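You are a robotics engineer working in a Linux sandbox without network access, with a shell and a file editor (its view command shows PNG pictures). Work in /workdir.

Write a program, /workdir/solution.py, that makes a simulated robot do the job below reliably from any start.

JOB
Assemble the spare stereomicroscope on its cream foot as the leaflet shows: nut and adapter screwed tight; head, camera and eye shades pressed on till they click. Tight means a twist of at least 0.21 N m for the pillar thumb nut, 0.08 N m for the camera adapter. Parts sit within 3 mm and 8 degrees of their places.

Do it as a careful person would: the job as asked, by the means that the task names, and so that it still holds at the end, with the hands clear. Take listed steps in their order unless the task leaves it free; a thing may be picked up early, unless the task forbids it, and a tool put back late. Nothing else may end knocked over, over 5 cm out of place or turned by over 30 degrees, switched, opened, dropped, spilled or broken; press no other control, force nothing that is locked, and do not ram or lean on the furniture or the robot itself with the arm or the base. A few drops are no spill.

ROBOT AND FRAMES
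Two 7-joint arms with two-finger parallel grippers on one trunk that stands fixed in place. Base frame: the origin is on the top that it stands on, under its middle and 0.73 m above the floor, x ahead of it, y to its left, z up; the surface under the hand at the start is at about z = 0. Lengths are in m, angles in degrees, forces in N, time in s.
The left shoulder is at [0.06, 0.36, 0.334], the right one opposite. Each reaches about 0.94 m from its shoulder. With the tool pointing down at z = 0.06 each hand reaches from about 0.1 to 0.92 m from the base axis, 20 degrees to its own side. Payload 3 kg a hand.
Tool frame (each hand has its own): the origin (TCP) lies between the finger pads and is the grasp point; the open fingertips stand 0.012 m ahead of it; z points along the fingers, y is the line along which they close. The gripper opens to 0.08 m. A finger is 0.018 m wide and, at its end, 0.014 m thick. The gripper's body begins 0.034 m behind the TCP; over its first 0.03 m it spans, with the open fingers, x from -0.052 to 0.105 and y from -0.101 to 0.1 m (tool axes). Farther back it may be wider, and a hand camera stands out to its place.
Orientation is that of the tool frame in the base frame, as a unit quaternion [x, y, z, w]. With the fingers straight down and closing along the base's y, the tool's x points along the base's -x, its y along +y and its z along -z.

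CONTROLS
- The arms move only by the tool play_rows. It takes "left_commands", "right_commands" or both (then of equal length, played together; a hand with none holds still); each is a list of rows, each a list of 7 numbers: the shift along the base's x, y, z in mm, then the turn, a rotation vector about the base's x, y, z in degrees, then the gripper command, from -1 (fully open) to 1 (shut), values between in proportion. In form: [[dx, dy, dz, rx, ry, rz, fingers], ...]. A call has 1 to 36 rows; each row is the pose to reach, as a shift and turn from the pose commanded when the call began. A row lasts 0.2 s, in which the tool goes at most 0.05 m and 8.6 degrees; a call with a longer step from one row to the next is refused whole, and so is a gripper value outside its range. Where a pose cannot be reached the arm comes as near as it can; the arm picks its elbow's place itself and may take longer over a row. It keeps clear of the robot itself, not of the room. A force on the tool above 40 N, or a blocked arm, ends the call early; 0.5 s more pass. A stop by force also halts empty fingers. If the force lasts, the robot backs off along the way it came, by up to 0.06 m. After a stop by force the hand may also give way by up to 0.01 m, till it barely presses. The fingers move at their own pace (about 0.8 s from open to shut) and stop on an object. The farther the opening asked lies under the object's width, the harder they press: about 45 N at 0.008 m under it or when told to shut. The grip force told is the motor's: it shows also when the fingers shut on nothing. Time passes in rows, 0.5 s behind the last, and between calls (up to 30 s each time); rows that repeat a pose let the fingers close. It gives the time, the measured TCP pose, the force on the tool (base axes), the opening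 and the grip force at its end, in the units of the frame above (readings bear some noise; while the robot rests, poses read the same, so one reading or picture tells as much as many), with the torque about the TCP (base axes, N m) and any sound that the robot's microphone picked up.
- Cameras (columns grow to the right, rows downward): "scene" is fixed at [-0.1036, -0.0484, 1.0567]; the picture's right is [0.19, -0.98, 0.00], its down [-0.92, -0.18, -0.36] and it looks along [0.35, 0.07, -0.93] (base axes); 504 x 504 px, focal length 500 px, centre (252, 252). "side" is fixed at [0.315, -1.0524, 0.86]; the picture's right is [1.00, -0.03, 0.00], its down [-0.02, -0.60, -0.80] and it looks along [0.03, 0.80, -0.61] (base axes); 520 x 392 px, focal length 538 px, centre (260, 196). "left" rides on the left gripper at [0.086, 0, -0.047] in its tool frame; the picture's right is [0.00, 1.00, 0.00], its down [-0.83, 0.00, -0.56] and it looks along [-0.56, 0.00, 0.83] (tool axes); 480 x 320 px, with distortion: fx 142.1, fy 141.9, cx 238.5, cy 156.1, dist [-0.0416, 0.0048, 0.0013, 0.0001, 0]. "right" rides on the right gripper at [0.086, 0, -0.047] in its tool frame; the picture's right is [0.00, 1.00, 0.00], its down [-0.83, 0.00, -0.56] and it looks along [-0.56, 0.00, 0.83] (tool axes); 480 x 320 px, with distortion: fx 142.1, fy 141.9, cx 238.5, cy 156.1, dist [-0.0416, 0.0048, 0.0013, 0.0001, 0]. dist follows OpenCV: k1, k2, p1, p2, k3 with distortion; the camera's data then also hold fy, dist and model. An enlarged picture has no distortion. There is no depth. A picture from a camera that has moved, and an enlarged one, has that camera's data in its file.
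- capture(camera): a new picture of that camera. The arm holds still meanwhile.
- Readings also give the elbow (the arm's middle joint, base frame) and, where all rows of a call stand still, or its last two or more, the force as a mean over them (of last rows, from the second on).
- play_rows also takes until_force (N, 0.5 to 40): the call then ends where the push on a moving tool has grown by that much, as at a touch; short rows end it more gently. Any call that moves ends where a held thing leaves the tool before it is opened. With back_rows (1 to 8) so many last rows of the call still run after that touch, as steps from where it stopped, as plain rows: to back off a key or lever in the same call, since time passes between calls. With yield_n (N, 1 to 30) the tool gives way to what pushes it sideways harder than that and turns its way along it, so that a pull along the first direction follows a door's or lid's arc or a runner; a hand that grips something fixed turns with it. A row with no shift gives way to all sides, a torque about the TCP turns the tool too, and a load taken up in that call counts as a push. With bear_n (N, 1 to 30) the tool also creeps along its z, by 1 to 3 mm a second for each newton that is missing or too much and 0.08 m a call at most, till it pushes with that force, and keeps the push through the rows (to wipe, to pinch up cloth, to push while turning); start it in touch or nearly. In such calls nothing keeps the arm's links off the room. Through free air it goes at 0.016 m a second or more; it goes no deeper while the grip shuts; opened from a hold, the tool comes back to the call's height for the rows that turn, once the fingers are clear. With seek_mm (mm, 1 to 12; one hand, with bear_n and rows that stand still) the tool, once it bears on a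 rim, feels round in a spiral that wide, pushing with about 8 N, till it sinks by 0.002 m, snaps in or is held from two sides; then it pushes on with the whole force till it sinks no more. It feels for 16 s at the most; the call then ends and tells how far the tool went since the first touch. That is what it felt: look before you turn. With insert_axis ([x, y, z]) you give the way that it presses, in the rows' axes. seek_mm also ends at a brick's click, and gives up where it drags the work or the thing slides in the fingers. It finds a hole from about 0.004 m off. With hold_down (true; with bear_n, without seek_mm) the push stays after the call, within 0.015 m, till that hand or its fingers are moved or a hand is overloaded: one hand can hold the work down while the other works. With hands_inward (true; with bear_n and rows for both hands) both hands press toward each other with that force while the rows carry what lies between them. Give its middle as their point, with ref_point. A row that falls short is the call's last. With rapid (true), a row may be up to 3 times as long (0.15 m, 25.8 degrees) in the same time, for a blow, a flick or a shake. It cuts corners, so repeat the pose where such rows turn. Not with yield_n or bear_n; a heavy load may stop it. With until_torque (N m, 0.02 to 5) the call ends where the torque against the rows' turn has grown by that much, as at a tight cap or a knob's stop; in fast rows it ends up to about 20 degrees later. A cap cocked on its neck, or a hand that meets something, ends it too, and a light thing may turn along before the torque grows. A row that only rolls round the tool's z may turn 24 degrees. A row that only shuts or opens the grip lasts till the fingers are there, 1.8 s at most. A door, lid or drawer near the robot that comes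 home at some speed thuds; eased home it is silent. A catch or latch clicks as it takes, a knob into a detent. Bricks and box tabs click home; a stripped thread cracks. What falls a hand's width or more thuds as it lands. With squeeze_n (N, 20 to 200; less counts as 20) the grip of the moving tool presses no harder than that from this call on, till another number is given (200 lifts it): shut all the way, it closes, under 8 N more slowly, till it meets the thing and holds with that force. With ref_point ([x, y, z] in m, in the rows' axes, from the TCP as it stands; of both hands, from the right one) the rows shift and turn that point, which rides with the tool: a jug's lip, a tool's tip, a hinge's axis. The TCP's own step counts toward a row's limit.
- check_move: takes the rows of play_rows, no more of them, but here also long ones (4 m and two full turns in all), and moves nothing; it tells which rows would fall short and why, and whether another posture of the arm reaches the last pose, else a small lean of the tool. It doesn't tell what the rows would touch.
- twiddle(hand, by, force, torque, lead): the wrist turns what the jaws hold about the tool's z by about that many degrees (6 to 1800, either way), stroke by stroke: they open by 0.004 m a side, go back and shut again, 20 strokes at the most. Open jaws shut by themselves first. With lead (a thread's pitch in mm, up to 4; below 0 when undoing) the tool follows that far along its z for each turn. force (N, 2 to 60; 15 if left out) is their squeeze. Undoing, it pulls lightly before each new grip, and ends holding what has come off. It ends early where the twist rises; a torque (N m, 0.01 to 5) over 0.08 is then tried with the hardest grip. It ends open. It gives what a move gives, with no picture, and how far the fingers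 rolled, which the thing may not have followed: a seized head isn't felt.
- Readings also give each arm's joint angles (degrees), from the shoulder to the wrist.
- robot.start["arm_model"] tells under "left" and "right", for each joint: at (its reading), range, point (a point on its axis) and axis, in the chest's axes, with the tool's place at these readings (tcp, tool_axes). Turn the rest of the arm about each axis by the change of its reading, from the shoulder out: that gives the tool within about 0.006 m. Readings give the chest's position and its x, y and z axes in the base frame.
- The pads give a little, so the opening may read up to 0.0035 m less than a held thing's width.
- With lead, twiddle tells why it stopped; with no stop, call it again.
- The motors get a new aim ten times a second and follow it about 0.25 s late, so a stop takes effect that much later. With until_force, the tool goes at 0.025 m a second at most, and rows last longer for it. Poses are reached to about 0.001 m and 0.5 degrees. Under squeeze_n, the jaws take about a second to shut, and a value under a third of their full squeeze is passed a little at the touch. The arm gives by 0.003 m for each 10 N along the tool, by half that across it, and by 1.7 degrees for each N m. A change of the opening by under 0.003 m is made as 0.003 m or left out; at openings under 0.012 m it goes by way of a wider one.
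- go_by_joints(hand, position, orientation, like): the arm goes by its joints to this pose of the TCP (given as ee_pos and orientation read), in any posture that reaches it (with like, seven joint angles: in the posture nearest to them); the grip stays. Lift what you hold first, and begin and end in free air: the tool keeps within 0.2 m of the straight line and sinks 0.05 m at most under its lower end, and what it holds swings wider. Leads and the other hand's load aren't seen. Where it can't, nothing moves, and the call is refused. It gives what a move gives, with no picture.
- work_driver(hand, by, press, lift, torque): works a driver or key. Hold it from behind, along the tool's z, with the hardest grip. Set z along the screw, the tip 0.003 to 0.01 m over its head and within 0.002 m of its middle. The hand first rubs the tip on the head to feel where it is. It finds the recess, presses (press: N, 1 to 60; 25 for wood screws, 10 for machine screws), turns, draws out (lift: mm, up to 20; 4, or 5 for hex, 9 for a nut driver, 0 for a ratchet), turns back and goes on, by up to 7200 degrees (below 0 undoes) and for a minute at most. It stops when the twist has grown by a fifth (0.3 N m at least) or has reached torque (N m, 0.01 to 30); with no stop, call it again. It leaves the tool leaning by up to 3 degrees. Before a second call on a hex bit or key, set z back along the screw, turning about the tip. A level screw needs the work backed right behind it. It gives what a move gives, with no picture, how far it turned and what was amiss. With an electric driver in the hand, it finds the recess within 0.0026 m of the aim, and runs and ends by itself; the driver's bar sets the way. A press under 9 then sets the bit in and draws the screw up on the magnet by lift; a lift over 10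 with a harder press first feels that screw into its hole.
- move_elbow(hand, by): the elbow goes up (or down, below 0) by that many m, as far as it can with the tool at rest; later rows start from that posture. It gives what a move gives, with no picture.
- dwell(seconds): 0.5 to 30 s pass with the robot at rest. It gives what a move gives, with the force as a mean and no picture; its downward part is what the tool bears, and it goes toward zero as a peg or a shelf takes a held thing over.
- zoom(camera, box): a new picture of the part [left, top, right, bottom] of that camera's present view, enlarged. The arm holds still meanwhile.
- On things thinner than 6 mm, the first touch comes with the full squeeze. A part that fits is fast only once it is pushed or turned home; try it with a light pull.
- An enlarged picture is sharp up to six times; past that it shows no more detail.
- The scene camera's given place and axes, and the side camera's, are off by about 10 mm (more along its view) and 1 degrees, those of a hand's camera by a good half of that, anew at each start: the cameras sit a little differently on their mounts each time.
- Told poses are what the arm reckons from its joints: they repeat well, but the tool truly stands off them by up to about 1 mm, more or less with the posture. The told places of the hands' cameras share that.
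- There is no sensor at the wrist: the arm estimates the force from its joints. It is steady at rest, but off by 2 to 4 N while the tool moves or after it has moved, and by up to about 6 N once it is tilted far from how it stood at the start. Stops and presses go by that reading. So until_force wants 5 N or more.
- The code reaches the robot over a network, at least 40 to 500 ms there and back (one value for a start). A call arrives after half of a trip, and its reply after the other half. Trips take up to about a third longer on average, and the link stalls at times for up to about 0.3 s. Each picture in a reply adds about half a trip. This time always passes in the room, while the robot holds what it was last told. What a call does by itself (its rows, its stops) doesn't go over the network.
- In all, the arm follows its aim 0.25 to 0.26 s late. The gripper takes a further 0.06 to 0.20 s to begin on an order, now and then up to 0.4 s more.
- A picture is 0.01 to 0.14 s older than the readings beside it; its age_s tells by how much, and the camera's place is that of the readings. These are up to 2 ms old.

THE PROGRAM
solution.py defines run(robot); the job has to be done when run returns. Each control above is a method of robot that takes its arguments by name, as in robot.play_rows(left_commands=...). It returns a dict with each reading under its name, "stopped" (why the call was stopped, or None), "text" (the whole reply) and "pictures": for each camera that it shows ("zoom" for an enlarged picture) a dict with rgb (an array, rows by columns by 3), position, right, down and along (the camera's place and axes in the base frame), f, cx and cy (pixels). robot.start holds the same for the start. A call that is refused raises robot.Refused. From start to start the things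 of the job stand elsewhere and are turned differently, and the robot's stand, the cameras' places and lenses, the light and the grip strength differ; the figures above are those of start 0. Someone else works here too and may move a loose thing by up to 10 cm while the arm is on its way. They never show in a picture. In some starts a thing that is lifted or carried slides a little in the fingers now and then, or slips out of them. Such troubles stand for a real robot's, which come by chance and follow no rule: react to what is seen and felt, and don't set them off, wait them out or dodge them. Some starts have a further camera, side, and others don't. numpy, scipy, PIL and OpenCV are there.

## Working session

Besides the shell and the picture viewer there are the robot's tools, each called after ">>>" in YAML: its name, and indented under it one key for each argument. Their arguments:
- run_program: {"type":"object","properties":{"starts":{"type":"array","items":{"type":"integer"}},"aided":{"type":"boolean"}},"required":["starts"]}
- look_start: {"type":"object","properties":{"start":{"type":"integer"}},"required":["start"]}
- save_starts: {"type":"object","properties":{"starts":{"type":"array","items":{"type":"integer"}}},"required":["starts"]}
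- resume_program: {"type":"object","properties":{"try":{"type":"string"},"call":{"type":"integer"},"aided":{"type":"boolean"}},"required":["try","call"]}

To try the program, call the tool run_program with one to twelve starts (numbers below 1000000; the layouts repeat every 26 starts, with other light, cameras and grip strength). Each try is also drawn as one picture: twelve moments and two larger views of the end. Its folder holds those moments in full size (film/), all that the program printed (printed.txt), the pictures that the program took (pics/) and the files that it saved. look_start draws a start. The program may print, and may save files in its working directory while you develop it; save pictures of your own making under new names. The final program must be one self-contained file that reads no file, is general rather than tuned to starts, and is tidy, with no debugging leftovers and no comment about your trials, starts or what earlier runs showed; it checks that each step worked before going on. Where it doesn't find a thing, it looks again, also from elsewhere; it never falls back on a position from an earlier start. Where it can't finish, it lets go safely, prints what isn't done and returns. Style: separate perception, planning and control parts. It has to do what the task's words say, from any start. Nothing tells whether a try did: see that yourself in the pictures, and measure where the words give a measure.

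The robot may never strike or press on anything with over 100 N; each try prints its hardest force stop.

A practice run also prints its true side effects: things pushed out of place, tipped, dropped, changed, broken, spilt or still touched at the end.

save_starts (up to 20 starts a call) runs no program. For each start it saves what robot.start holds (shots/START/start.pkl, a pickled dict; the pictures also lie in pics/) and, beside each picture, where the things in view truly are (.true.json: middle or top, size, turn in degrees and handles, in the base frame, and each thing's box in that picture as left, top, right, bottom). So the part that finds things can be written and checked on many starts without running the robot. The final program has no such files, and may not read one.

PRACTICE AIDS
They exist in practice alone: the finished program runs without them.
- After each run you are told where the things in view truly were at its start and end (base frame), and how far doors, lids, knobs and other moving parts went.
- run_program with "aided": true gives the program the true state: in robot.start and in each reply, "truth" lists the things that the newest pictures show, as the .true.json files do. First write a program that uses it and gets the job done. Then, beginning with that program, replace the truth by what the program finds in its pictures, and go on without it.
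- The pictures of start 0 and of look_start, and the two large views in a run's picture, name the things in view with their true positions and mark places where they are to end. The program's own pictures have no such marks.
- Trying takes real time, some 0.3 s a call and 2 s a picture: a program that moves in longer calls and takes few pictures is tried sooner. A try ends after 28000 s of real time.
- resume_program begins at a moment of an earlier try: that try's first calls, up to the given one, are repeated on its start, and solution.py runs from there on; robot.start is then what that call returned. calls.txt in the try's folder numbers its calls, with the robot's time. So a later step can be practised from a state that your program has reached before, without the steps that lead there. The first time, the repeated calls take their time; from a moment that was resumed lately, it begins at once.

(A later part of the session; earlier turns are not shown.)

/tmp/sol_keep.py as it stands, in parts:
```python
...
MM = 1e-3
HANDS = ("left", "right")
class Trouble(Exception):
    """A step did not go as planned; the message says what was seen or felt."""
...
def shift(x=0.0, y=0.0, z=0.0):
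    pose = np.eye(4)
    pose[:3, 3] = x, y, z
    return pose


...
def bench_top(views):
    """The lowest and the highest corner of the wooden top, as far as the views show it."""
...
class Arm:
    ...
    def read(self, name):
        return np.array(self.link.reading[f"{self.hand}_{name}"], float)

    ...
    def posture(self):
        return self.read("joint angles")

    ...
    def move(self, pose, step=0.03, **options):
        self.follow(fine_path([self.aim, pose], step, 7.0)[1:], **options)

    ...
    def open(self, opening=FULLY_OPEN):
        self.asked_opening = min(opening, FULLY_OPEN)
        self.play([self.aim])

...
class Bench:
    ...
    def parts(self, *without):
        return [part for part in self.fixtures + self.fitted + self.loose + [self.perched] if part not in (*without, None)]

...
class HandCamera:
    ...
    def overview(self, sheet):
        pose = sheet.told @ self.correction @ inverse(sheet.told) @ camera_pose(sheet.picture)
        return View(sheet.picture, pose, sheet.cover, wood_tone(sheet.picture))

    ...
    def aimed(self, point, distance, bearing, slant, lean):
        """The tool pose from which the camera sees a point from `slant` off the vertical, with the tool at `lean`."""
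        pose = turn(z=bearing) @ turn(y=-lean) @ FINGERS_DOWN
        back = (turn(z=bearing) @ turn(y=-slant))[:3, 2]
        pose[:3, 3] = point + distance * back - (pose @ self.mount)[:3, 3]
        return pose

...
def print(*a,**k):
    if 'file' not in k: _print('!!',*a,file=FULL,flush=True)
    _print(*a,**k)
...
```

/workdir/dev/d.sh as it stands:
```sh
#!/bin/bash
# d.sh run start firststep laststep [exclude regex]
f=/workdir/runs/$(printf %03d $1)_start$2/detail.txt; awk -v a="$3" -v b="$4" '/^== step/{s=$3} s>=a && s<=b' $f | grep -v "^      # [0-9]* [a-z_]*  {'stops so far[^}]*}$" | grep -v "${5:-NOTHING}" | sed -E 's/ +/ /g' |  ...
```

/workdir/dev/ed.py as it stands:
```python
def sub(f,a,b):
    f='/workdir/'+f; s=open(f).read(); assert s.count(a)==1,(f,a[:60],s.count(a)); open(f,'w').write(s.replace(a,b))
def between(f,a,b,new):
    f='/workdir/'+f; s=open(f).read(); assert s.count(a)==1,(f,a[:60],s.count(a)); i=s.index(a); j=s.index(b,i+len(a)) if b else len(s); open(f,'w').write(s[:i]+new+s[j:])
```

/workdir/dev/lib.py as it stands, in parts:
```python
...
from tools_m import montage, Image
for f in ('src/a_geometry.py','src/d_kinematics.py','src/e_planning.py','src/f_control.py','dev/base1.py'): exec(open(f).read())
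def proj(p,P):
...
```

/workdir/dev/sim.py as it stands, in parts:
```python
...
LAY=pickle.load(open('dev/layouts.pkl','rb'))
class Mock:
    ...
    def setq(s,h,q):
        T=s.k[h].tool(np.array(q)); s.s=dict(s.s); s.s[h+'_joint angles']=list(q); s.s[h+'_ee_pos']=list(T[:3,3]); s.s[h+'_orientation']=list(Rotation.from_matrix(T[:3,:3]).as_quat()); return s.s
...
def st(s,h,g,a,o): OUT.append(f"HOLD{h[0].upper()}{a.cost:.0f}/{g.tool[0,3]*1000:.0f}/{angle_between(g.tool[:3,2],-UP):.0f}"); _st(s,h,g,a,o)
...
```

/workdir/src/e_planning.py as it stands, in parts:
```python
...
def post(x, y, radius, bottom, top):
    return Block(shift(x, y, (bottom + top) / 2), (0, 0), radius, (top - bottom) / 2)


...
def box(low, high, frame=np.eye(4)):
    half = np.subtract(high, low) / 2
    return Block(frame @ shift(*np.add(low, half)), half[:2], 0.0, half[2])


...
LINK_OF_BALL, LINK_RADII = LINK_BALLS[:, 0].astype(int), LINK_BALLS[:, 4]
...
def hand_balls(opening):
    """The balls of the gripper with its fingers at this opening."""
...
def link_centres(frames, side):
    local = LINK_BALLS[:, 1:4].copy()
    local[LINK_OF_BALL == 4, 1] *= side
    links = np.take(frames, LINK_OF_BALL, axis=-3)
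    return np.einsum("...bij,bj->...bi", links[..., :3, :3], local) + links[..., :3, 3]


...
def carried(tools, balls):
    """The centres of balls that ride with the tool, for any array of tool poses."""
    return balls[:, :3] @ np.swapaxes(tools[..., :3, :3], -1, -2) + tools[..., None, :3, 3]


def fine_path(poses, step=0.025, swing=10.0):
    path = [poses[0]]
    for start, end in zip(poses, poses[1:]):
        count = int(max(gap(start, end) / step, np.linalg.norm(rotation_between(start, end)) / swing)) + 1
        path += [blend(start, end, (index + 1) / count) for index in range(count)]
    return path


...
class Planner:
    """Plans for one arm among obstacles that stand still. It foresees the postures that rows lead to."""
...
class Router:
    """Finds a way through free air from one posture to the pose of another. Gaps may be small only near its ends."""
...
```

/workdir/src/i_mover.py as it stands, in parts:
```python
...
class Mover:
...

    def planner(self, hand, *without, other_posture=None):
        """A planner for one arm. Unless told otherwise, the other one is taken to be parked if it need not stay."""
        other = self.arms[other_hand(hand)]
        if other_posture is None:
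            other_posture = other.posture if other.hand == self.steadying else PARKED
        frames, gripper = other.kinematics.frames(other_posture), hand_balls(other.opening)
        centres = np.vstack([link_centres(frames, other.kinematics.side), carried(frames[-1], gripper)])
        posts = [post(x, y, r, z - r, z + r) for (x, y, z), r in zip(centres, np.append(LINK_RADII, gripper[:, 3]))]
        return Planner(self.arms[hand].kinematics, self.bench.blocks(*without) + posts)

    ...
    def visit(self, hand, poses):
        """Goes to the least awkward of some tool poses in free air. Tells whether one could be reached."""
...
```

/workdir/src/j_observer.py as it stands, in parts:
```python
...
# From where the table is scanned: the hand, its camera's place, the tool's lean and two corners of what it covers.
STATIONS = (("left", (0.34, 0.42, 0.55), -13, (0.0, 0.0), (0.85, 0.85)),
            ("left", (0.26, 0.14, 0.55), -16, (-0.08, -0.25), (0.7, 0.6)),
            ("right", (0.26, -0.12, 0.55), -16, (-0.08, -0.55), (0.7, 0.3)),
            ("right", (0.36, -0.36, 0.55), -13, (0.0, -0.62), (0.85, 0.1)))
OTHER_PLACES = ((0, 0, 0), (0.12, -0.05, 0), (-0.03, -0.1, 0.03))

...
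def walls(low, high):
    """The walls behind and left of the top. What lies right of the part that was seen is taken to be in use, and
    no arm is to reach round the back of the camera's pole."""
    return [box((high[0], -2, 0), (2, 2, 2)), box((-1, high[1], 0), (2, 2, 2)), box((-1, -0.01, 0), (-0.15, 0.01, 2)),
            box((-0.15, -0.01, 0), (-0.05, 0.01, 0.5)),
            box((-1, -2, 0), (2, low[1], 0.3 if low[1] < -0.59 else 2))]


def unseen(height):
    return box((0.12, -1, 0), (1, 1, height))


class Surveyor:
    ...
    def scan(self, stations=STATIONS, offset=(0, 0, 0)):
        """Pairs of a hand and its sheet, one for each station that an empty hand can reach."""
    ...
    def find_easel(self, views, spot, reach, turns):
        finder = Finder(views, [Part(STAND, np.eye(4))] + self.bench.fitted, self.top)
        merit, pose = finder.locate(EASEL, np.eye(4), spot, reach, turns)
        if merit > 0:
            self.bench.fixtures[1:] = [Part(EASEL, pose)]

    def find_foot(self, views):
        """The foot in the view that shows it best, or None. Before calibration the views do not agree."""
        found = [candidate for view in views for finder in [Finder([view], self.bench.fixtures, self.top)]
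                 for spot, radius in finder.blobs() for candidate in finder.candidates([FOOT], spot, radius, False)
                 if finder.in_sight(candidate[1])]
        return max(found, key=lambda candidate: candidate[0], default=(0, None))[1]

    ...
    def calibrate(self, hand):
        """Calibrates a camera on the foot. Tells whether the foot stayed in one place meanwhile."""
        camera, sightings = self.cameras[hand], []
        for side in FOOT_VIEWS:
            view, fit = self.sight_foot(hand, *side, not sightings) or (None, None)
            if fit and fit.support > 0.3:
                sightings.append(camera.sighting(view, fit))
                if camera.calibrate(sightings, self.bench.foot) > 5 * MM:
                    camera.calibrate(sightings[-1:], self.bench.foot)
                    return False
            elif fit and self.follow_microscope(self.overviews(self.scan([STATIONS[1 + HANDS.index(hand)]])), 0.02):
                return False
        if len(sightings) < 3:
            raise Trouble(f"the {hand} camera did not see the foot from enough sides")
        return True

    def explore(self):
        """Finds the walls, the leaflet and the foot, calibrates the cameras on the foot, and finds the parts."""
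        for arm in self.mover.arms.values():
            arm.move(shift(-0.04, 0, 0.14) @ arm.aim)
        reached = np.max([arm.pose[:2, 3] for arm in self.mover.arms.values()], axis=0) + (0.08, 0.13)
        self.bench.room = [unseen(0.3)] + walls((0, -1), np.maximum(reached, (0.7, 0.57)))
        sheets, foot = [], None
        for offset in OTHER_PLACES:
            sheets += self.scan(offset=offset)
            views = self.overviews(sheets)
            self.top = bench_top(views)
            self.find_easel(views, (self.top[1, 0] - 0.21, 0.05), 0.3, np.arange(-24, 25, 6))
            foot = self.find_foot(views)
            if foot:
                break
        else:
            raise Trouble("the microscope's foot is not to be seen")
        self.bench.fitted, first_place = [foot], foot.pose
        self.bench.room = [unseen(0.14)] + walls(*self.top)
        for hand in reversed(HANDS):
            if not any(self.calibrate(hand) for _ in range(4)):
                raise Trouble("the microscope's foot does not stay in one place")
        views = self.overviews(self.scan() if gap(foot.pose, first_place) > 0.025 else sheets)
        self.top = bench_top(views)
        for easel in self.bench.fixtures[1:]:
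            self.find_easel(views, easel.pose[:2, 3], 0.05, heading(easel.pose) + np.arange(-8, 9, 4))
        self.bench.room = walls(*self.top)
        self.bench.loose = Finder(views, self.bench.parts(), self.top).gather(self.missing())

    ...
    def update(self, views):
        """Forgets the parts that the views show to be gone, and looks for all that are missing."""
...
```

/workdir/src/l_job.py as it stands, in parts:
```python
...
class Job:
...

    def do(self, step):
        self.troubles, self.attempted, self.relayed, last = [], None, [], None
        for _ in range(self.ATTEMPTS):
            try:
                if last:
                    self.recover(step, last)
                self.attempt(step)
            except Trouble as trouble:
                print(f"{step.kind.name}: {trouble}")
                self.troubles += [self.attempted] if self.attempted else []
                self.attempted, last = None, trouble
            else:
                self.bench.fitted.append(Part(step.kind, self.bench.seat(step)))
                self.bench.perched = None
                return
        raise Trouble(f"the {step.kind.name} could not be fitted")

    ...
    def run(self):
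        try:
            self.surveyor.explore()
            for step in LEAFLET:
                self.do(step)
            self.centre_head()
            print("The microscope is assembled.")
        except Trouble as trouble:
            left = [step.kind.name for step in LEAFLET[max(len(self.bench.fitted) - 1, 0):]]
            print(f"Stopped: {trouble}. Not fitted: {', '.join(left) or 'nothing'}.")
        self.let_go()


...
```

```bash
cd /workdir; export OMP_NUM_THREADS=1 OPENBLAS_NUM_THREADS=1; grep -l "leant\|hardest press" runs/04[012]_start*/detail.txt; W=200 dev/d.sh 42 7 11 11 | head -30; cat dev/ed.py; cat src/g_bench.py
```

```text
runs/042_start10/detail.txt
runs/042_start9/detail.txt
== step 11 binocular head call 494 t 1042.9 foot [383.7 156.4 -87.9] head 0.0
 pick right [ 520. -340. 35.] up 1.00 grip [ 0. 0. 40. 0. -0. 180.] cost 0.8 0.8 0.0 [ 7. 5. -3. 145. 1. 29. -177.] [ 54. 11. 7. 112. -1. 57. -31.]
 v93 find_loose binocular head [-0.4 -0.5 0.1 -0. 0. -0.3] 0.71 
 v93 bears_out binocular head [ 0. 0. 0.1 -0. -0. 0. ] 0.72 col 0.77
 v94 find_loose binocular head [ 0.1 -0. -0. 0. 0. 0. ] 0.69 
 v94 bears_out binocular head [ 0.2 -0. 0.1 0. -0. 0. ] 0.68 col 0.62
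 feel 505 8 free [ 0.7 0.3 -0.3 -0.2 0.1 -0. ] [-0.5 0.7 0.9]
 closed 506 55.8 35.7
 # 510 play_rows stopped in row 3 (right hand): the held thing left the tool; the commanded pose is now the measured one {}
!! binocular head: the right arm was held up: stopped in row 3 (right hand): the held thing left the tool; the commanded pose is now the measured one
 # 511 play_rows {'heard': 'thud'}
follow False [383.7 156.4 0. 0. 0. -87.9]
 ROUTE left True [ 65. -4. 4. 160. -150. -24. 76.] [ 79. -4. -10. 159. -152. -24. 79.]
 EXAM binocular head [99] up [0.03 0.96 0.28] [29. 99. 29.]
loose 7 [('camera adapter', 196, -36), ('binocular head', 29, 99)] missing [] top [-0.05 -0.62 0.73 0.74] easel [array([514. , 140.4, -5.2])]
!! binocular head: no hand can bring the binocular head to its seat
!! binocular head: no hand can bring the binocular head to its seat
!! binocular head: no hand can bring the binocular head to its seat
!! binocular head: no hand can bring the binocular head to its seat
!! binocular head: no hand can bring the binocular head to its seat
!! binocular head: no hand can bring the binocular head to its seat
!! binocular head: no hand can bring the binocular head to its seat
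!! binocular head: no hand can bring the binocular head to its seat
!! binocular head: no hand can bring the binocular head to its seat
!! binocular head: no hand can bring the binocular head to its seat
!! binocular head: no hand can bring the binocular head to its seat
!! Stopped: the binocular head could not be fitted. Not fitted: binocular head, camera adapter, camera, eyepiece, eyepiece, eye shade, eye shade.
!! calls 573 t 1177.3 cpu 119
def sub(f,a,b):
    f='/workdir/'+f; s=open(f).read(); assert s.count(a)==1,(f,a[:60],s.count(a)); open(f,'w').write(s.replace(a,b))
def between(f,a,b,new):
    f='/workdir/'+f; s=open(f).read(); assert s.count(a)==1,(f,a[:60],s.count(a)); i=s.index(a); j=s.index(b,i+len(a)) if b else len(s); open(f,'w').write(s[:i]+new+s[j:])

# ======================================================================================
# Planning: what is on the bench, and how a part gets from one place to another
# ======================================================================================

@dataclass(eq=False)
class Part:
    kind: Kind
    pose: np.ndarray

    @property
    def centre(self):
        return transform(self.pose, self.kind.centre)

    @property
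    def solids(self):
        return placed(self.kind.solids, self.pose)

    @property
    def toppled(self):
        return abs(self.pose[2, 2] - self.kind.usual_rest[2, 2]) > 0.05

    def overlaps(self, other):
        """Whether the two parts' ground plans cut each other by more than a little."""
        plans = [cv2.convexHull(np.float32(transform(p.pose, p.kind.hull)[:, :2] / MM)) for p in (self, other)]
        return cv2.intersectConvexConvex(*plans)[0] > 0.15 * min(map(cv2.contourArea, plans))

    @property
    def blocks(self):
        return [block_round(solid) for solid in self.solids if solid.top - solid.bottom > 0.5 * MM]


def joined(parts, frame=np.eye(4)):
    """Several parts taken as one."""
    solids = placed([solid for part in parts for solid in part.solids], inverse(frame))
    return Part(Kind("assembly", solids, period=360), frame)


@dataclass
class Bench:
    room: list = field(default_factory=list)        # walls, and what has not been looked at
    fixtures: list = field(default_factory=lambda: [Part(STAND, np.eye(4))])
    fitted: list = field(default_factory=list)      # the foot, and the parts on it in the leaflet's order
    loose: list = field(default_factory=list)
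    perched: Part = None                            # a part that sits on its parent but is not home yet
    head_turn: float = 0.0                          # how far the head is turned from its place

    @property
    def foot(self):
        return self.fitted[0]

    def parts(self, *without):
        return [part for part in self.fixtures + self.fitted + self.loose + [self.perched] if part not in (*without, None)]

    def blocks(self, *without):
        return self.room + [block for part in self.parts(*without) for block in part.blocks]

    def find(self, kind, which=0):
        return [part for part in self.fitted if part.kind is kind][which]

    def parent(self, step):
        return self.find(step.parent, step.which)

    def seat(self, step):
        return self.parent(step).pose @ step.seat

    def level(self, kind):
        """How many loose fits lie between the foot and a part on it."""
        return 0 if kind is FOOT else 1 + self.level(next(step.parent for step in LEAFLET if step.kind is kind))

    def forget(self, part):
        self.loose = [other for other in self.loose if other is not part]
        self.perched = None if part is self.perched else self.perched

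    def move_from(self, part, change):
        """Moves a fitted part, and all that were put on after it."""
        for later in filter(None, self.fitted[self.fitted.index(part):] + [self.perched]):
            later.pose = change @ later.pose

    def reseat(self):
        """Puts the fitted parts where they belong on the foot."""
        for part, step in zip(self.fitted[1:], LEAFLET):
            part.pose = self.seat(step) @ turn(z=self.head_turn if step.kind is HEAD else 0)


@dataclass
class Dock:
    """A place where a part is taken or left: its pose, the turns that make no difference, and the straight way out."""
    pose: np.ndarray
    turns: list
    way: np.ndarray
    length: float
    gape: float             # how much wider than the part the fingers are there
    depth: float = 0.0      # how near to the pose the hand goes
    hull: np.ndarray = None     # points on a part that may as well be drawn out along the fingers
    fall: np.ndarray = None     # how a part that is left on the table settles, in its own frame

    @cached_property
    def poses(self):
        return self.pose @ np.array(self.turns)

    def opening(self, grip):
        return min(grip.width + self.gape, FULLY_OPEN)

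    def over_table(self, grip):
        """For each of the turns, whether a hand with this grip comes from above and stays off the table."""
        tools, balls = along(self.poses @ grip.tool, self.way, self.depth), hand_balls(self.opening(grip))
        return (tools[:, 2, 2] < 0.3) & ((tools[:, 2, :3] @ balls[:, :3].T + tools[:, 2, 3:] - balls[:, 3]).min(axis=1) > MM)

    def ways(self, tool, obstacles):
        """The ways out for a tool pose, each with its cost."""
        if abs(tool[:3, 1] @ self.way) < 0.3:
            yield 0.0, self.way
        if self.hull is not None and -0.98 < tool[2, 2] < -0.4:
            swept = self.hull - np.linspace(0.01, self.length, 8)[:, None, None] * tool[:3, 2]
            if obstacles.clearance(swept, 0.0).min() > 4 * MM:
                yield 1.0, -tool[:3, 2]


def table_dock(part):
    kind, turns = part.kind, part.kind.turns()
    if kind.reversible and part.toppled:
        turns += [choice @ shift(z=2 * kind.centre[2]) @ turn(y=180) for choice in turns]
    return Dock(part.pose, turns, UP, 0.1, 14 * MM, hull=transform(part.pose, kind.outline))


def seat_dock(step, seat):
    return Dock(seat, step.kind.turns(), seat[:3, 2], step.entry * MM + 0.06, 10 * MM,
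                step.stop * MM if step.action == "slide" else 0.0)


@dataclass
class Approach:
    """How one arm comes to a dock with a certain grip."""
    cost: float
    dock: Dock
    turn: np.ndarray        # the one chosen of the dock's turns
    way: np.ndarray
    posture: np.ndarray     # at the far end of the way
    inner: np.ndarray       # and at the dock

    @property
    def landing(self):
        """Where a part that is left on the table comes to rest."""
        return self.dock.pose @ self.turn @ self.dock.fall


@dataclass
class Transfer:
    cost: float
    hand: str
    grip: Grip
    pick: Approach
    place: Approach


def best_approach(planner, grip, dock):
    """The least awkward way to bring a grip to a dock, or None."""
    balls = hand_balls(dock.opening(grip))
    body, fingers = balls[:len(HAND_BALLS)], balls[len(HAND_BALLS):]
    tools, possible = dock.poses @ grip.tool, dock.over_table(grip)
    if possible.any():
        possible[possible] = planner.hand_clearance(along(tools[possible], dock.way, dock.depth), balls) > 0.2 * MM
    options = []
    for choice, tool in itertools.compress(zip(dock.turns, tools), possible):
        for cost, way in dock.ways(tool, planner.obstacles):
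            path = [along(tool, way, length) for length in np.linspace(dock.length, dock.depth, 7)]
            body_room = planner.hand_clearance(path, body).min()
            finger_room = planner.hand_clearance(path[:-1] + [along(path[-1], way, 5 * MM)], fingers).min()
            if body_room > 3 * MM and finger_room > 1.5 * MM:
                cost += 4 * shortfall(body_room, 0.025) + 3 * shortfall(finger_room, 0.008)
                options.append((cost, choice, way, path))
    best = None
    for crowding, choice, way, path in sorted(options, key=lambda option: option[0]):
        if best and crowding > best.cost - 0.5:
            break
        strain, postures = planner.best_run(path)
        if crowding + strain < (best.cost if best else np.inf) and (
                strain < 3 or max(map(len, Router(planner, PARKED, postures[0], balls).seedling(postures[0]))) > 5):
            best = Approach(crowding + strain, dock, choice, way, postures[0], postures[-1])
    return best


def best_turning(planner, step, part):
    """The best approach to screw a part down, if the hand has room to turn all round; else None."""
    grip, dock = SCREWING_GRIPS[step.kind], seat_dock(step, part.pose)
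    sweep = [part.pose @ choice @ mm(z=-step.stop) @ grip.tool for choice in dock.turns]
    return best_approach(planner, grip, dock) if planner.hand_clearance(sweep, HAND_BALLS).min() > 3 * MM else None


def steadying_options(planners, head):
    """The ways to take the head from its side: cost, hand, grip and approach."""
    for (hand, planner), grip in itertools.product(planners.items(), STEADYING_GRIPS):
        approach = best_approach(planner, grip, Dock(head.pose, [np.eye(4)], -(head.pose @ grip.tool)[:3, 2], 0.05, 0.02))
        if approach:
            yield approach.cost + grip.cost, hand, grip, approach


def best_transfer(planners, choices, source, targets, penalty):
    """The hand and the grip that best suit the source and one of the targets; or None. The targets differ only in
    place and are listed by preference. `penalty` rates a hand and a grip by past trouble."""
    found = []
    choices = [grip for grip in choices if all(dock.over_table(grip).any() for dock in (source, *targets[:1]))]
    for cost, hand, grip in sorted(((grip.cost + penalty(hand, grip), hand, grip) for grip in choices for hand in planners),
                                   key=lambda option: option[0]):
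        if len(found) > 20 or any(cost > transfer.cost - 1 for transfer in found):
            break
        pick = best_approach(planners[hand], grip, source)
        place = pick and next(filter(None, (best_approach(planners[hand], grip, target) for target in targets)), None)
        if place:
            found.append(Transfer(cost + pick.cost + place.cost, hand, grip, pick, place))
    return min(found, key=lambda transfer: transfer.cost, default=None)


def pinch(points, tool):
    """What the pads meet of a part's points: the middle, the width, and how many mm the contacts are from the
    pads' edges. None if the contacts do not face each other."""
    x, y, z = transform(inverse(tool), points).T
    inset = np.minimum(9 * MM - np.abs(x), 11 * MM - np.abs(z - MM))
    if not (inset > 2 * MM).any():
        return None
    low, high = y[inset > -3 * MM].min(), y[inset > -3 * MM].max()
    contacts = [(inset > 2 * MM) & (np.abs(y - side) < 1.2 * MM) for side in (low, high)]
    if not all(contact.any() for contact in contacts) or np.hypot(*(
            along[contacts[0]].mean() - along[contacts[1]].mean() for along in (x, z))) > 4 * MM:
        return None
    return (low + high) / 2, high - low, min(inset[contact].max() for contact in contacts) / MM


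def grip_bodies(kind):
    """What a part can be held by: a frame whose y is a way to close the fingers on it, and its points."""
    if not kind.period:
        return [(shift(*kind.centre) @ face, np.vstack([kind.skin[0], kind.hull])) for face in (np.eye(4), turn(x=90))]
    faces = [turn(z=angle) for angle in range(0, int(kind.period), 90)] + [turn(x=90), turn(x=-90)]
    return [(block_round(solid).pose @ face, np.vstack([solid.skin(2 * MM), solid.corners()]))
            for solid in kind.solids if solid.top - solid.bottom > 0.014 for face in faces]


@cache
def spare_grips(kind):
    """Grips from all round a part, some of them with the fingertips only, for one that does not stand as it should."""
    itself, found = Obstacles(Part(kind, np.eye(4)).blocks), []
    for (frame, points), pitch in itertools.product(grip_bodies(kind), range(-180, 180, 10)):
        for back, aside in itertools.product(range(0, 36, 5), (0, -6, 6, -12, 12)):
            tool = frame @ turn(y=pitch) @ mm(aside, 0, back) @ FINGERS_DOWN
            middle, width, inset = pinch(points, tool) or (0, 0, 0)
            tool, width = tool @ shift(y=middle), round(width, 4)
            if 0.012 < width < 0.064 and all(itself.clearance(carried(tool, balls), balls[:, 3]) > room for balls, room in (
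                    (hand_balls(width + 14 * MM), 2.5 * MM), (hand_balls(width + 4 * MM), MM))):
                found.append(Grip(tool, width, 11 - min(inset, 7) + np.linalg.norm(tool[:3, 3] - kind.mass_centre) / 0.012))
    return found


def free_spots(bench):
    """Places on the table that both hands reach, the roomiest first and well apart."""
    spots = np.array([(x, y, 0.04) for x in np.arange(0.2, 0.56, 0.02) for y in np.arange(-0.4, 0.41, 0.02)])
    room = Obstacles(bench.blocks()).clearance(spots[:, None], 0.06) - 0.1 * np.abs(spots[:, 1]) ** 2
    chosen = []
    for spot in spots[np.argsort(-room)][:np.count_nonzero(room > 0)]:
        if all(np.linalg.norm(spot[:2] - other) > 0.12 for other in chosen):
            chosen.append(spot[:2])
    return chosen[:6]


def spot_docks(spots, kind, rest):
    """For each way to leave a part so that it settles in a rest, the docks at these spots."""
    for twin in kind.turns(180) if rest[2, 2] < 0.9 else [np.eye(4)]:
        for pose in kind.leanings(rest @ twin):
            turns = [inverse(pose) @ turn(z=angle) @ pose for angle in range(0, 360, 15)]
            yield [Dock(shift(*spot) @ pose, turns, UP, 0.1, 14 * MM, fall=inverse(pose) @ rest @ twin) for spot in spots]
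```

View /workdir/runs/042_start7/film.png

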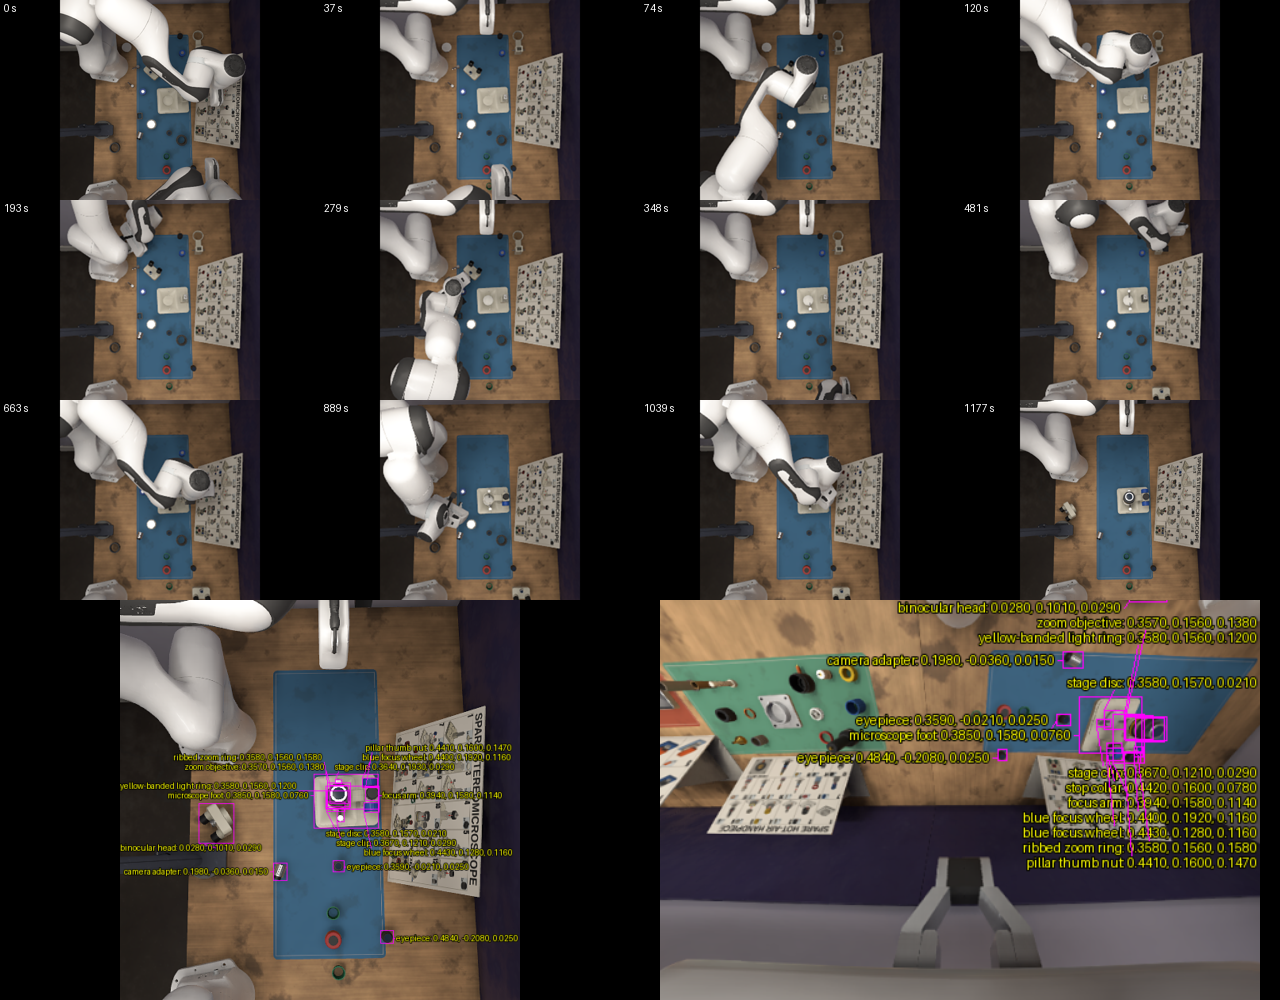

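```bash
cd /workdir; export OMP_NUM_THREADS=1 OPENBLAS_NUM_THREADS=1; cat > /tmp/e1.py <<'E'
exec(open('/workdir/dev/ed.py').read())
f='src/j_observer.py'
between(f,'STATIONS = ((','OTHER_PLACES =','''STATIONS = (("left", (0.36, 0.36, 0.55), -13, (0.0, 0.0), (0.85, 0.85)),
            ("left", (0.26, 0.14, 0.55), -16, (-0.08, -0.25), (0.7, 0.6)),
            ("right", (0.36, -0.36, 0.55), -13, (0.0, -0.62), (0.85, 0.1)),
            ("right", (0.26, -0.12, 0.55), -16, (-0.08, -0.55), (0.7, 0.3)))
''')
sub(f,'STATIONS[1 + HANDS.index(hand)]','STATIONS[1 + 2 * HANDS.index(hand)]')
sub(f,'''    return [box((high[0], -2, 0), (2, 2, 2)), box((-1, high[1], 0), (2, 2, 2)), box((-1, -0.01, 0), (-0.15, 0.01, 2)),
            box((-0.15, -0.01, 0), (-0.05, 0.01, 0.5)),
''','''    back, left = np.subtract(high, 8 * MM)
    return [box((back, -2, 0), (2, 2, 2)), box((-1, left, 0), (2, 2, 2)),
            box((-1, -0.01, 0), (-0.15, 0.01, 2)), box((-0.15, -0.01, 0), (-0.05, 0.01, 0.5)),
''')
between(f,'    def explore(self):','        self.bench.fitted, first_place','''    def first_look(self):
        """Scans the table till the foot is found. Where no wall has been seen yet, the arms go no farther out than
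        they stood. Returns the sheets and the foot."""
        low, high = self.mover.room_taken()
        sheets, views = [], []
        for offset in OTHER_PLACES:
            for station in STATIONS:
                self.bench.room = [unseen(0.3)] + walls(low, np.maximum(high, (0.7, 0)))
                for hand, sheet in self.scan([station], offset):
                    sheets.append((hand, sheet))
                    views.append(self.cameras[hand].overview(sheet))
                    self.top = bench_top(views)
                    low, high = np.minimum(low, self.top[0]), np.maximum(high, self.top[1])
            if views:
                self.find_easel(views, (self.top[1, 0] - 0.21, 0.05), 0.3, np.arange(-24, 25, 6))
                foot = self.find_foot(views)
                if foot:
                    return sheets, foot
        raise Trouble("the microscope's foot is not to be seen")

    def explore(self):
        """Finds the walls, the leaflet and the foot, calibrates the cameras on the foot, and finds the parts."""
        self.bench.fitted = []
        sheets, foot = self.first_look()
''')
f='src/i_mover.py'
sub(f,'''    def planner(self, hand, *without, other_posture=None):''','''    def lift_hands(self):
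        for arm in self.arms.values():
            arm.move(shift(-0.04, 0, 0.14) @ arm.aim)

    def room_taken(self):
        """The lowest and the highest corner of a ground plan that holds both arms as they stand, with a margin."""
        balls = np.vstack([arm_balls(arm.kinematics, arm.posture, arm.opening) for arm in self.arms.values()])
        places, radii = balls[:, :2], balls[:, 3:] + Router.MARGIN
        return (places - radii).min(axis=0), (places + radii).max(axis=0)

    def planner(self, hand, *without, other_posture=None):''')
between(f,'        frames, gripper = other.kinematics','        return Planner(self.arms','''        posts = [post(x, y, r, z - r, z + r) for x, y, z, r in arm_balls(other.kinematics, other_posture, other.opening)]
''')
f='src/e_planning.py'
sub(f,'''def fine_path(''','''def arm_balls(kinematics, posture, opening):
    """The balls of a whole arm with its gripper, in the base frame."""
    frames, gripper = kinematics.frames(posture), hand_balls(opening)
    centres = np.vstack([link_centres(frames, kinematics.side), carried(frames[-1], gripper)])
    return np.column_stack([centres, np.append(LINK_RADII, gripper[:, 3])])


def fine_path(''')
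f='src/l_job.py'
sub(f,'''    def do(self, step):''','''    def prepare(self):
        self.mover.lift_hands()
        for _ in range(3):
            try:
                return self.surveyor.explore()
            except Trouble as trouble:
                print(f"Looking over the bench: {trouble}")
        raise Trouble("the bench could not be surveyed")

    def do(self, step):''')
sub(f,'''            self.surveyor.explore()
            for step''','''            self.prepare()
            for step''')
E
python3 /tmp/e1.py; ./mk.sh; cat dev/st.py; cat > dev/t_x.py <<'E'
import sys; sys.argv=sys.argv[:1]
exec(open('/workdir/dev/sim.py').read())
def load(n):
    r=Mock(n); st=pickle.load(open(f'shots/{n}/start.pkl','rb'))
    for h in HANDS: r.setq(h,st[h+'_joint angles'])
    r.start.update(r.s); return r
for n in range(13):
    j=Job(load(n)); m=j.mover; m.lift_hands(); low,high=m.room_taken(); out=[]
    for i,(hand,eye,lean,a,b) in enumerate(STATIONS):
        j.bench.room=[unseen(.3)]+walls(low,np.maximum(high,(.7,0)))
        ok=m.visit(hand,[j.observer.cameras[hand].aimed(np.array(eye),0,0,0,lean)])
        B=arm_balls(m.arms[hand].kinematics,m.arms[hand].posture,.08)
        out.append((ok,float((np.abs(B[:,1])+B[:,3]).max().round(3)),m.arms[hand].posture[[0,2]].round().tolist()))
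        if i==0: high=np.maximum(high,LAY[n]['top'][1])
        if i==2: low=np.minimum(low,LAY[n]['top'][0])
    j.bench.room=walls(*LAY[n]['top'])
    more=[int(m.visit(hand,[j.observer.cameras[hand].aimed(np.add(eye,o),0,0,0,lean)])) for o in OTHER_PLACES for hand,eye,lean,a,b in STATIONS]
    print(n,LAY[n]['top'][1,1].round(2),out,more)
E
python3 dev/t_x.py
```

```text
# load a run's final state into the kinematic mock
__name__='x'; exec(open('/workdir/dev/sim.py').read())
_w=open('/workdir/dev/why.py').read(); exec(_w[_w.index('def why'):_w.index('for a in sys')])
def state(run,n):
    S=pickle.load(open(f'runs/{run:03d}_start{n}/state.pkl','rb')); j=make(n); b=j.bench
    b.fitted=[Part(KN[k],p) for k,p in S['fitted']]; b.loose=[Part(KN[k],p) for k,p in S['loose']]; b.fixtures=[Part(KN[k],p) for k,p in S['fixtures']]; b.room=walls(*S['top']); return j
def explain(j,part,grips_,dock):
    for h,pl in j.mover.planners(part).items():
        C=Counter()
        for g in grips_: why(pl,g,dock,C)
        print('  ',h,dict(C))
0 0.64 [(True, 0.491, [-22.0, 17.0]), (True, 0.503, [27.0, 5.0]), (True, 0.497, [-0.0, 0.0]), (True, 0.499, [30.0, 5.0])] [1, 1, 1, 1, 1, 1, 1, 1, 1, 1, 1, 1]
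1 0.59 [(True, 0.492, [-22.0, 17.0]), (True, 0.503, [27.0, 5.0]), (True, 0.497, [-0.0, 0.0]), (True, 0.499, [30.0, 5.0])] [1, 1, 1, 1, 1, 1, 1, 1, 1, 1, 1, 1]
2 0.74 [(True, 0.494, [-16.0, 13.0]), (True, 0.51, [31.0, 2.0]), (True, 0.494, [-16.0, 12.0]), (True, 0.507, [34.0, 1.0])] [1, 1, 1, 1, 1, 1, 1, 1, 1, 1, 1, 1]
3 0.64 [(True, 0.492, [-22.0, 17.0]), (True, 0.503, [27.0, 5.0]), (True, 0.497, [-0.0, 0.0]), (True, 0.499, [30.0, 5.0])] [1, 1, 1, 1, 1, 1, 1, 1, 1, 1, 1, 1]
4 0.54 [(True, 0.492, [-22.0, 17.0]), (True, 0.495, [15.0, 14.0]), (True, 0.497, [-3.0, 2.0]), (True, 0.504, [32.0, 3.0])] [1, 1, 1, 1, 1, 1, 1, 1, 1, 1, 1, 1]
5 0.64 [(True, 0.492, [-22.0, 17.0]), (True, 0.503, [27.0, 5.0]), (True, 0.494, [-16.0, 12.0]), (True, 0.507, [34.0, 1.0])] [1, 1, 1, 1, 1, 1, 1, 1, 1, 1, 1, 1]
6 0.64 [(True, 0.495, [-14.0, 11.0]), (True, 0.51, [31.0, 2.0]), (True, 0.494, [-16.0, 13.0]), (True, 0.507, [34.0, 1.0])] [1, 1, 1, 1, 1, 1, 1, 1, 1, 1, 1, 1]
7 0.74 [(True, 0.492, [-22.0, 17.0]), (True, 0.503, [27.0, 5.0]), (True, 0.497, [-0.0, -0.0]), (True, 0.499, [30.0, 5.0])] [1, 1, 1, 1, 1, 1, 1, 1, 1, 1, 1, 1]
8 0.64 [(True, 0.492, [-22.0, 17.0]), (True, 0.504, [27.0, 5.0]), (True, 0.494, [-16.0, 13.0]), (True, 0.507, [34.0, 2.0])] [1, 1, 1, 1, 1, 1, 1, 1, 1, 1, 1, 1]
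9 0.54 [(True, 0.494, [-16.0, 13.0]), (True, 0.495, [13.0, 16.0]), (True, 0.497, [-0.0, 0.0]), (True, 0.499, [30.0, 5.0])] [1, 1, 1, 1, 1, 1, 1, 1, 1, 1, 1, 1]
10 0.54 [(True, 0.492, [-22.0, 17.0]), (True, 0.495, [15.0, 14.0]), (True, 0.494, [-16.0, 12.0]), (True, 0.504, [32.0, 3.0])] [1, 1, 1, 1, 1, 1, 1, 1, 1, 1, 1, 1]
11 0.54 [(True, 0.492, [-22.0, 17.0]), (True, 0.495, [15.0, 14.0]), (True, 0.497, [-3.0, 2.0]), (True, 0.514, [38.0, -2.0])] [1, 1, 1, 1, 1, 1, 1, 1, 1, 1, 1, 1]
12 0.74 [(True, 0.497, [-3.0, 2.0]), (True, 0.511, [31.0, 2.0]), (True, 0.493, [-20.0, 15.0]), (True, 0.501, [31.0, 4.0])] [1, 1, 1, 1, 1, 1, 1, 1, 1, 1, 1, 1]
```

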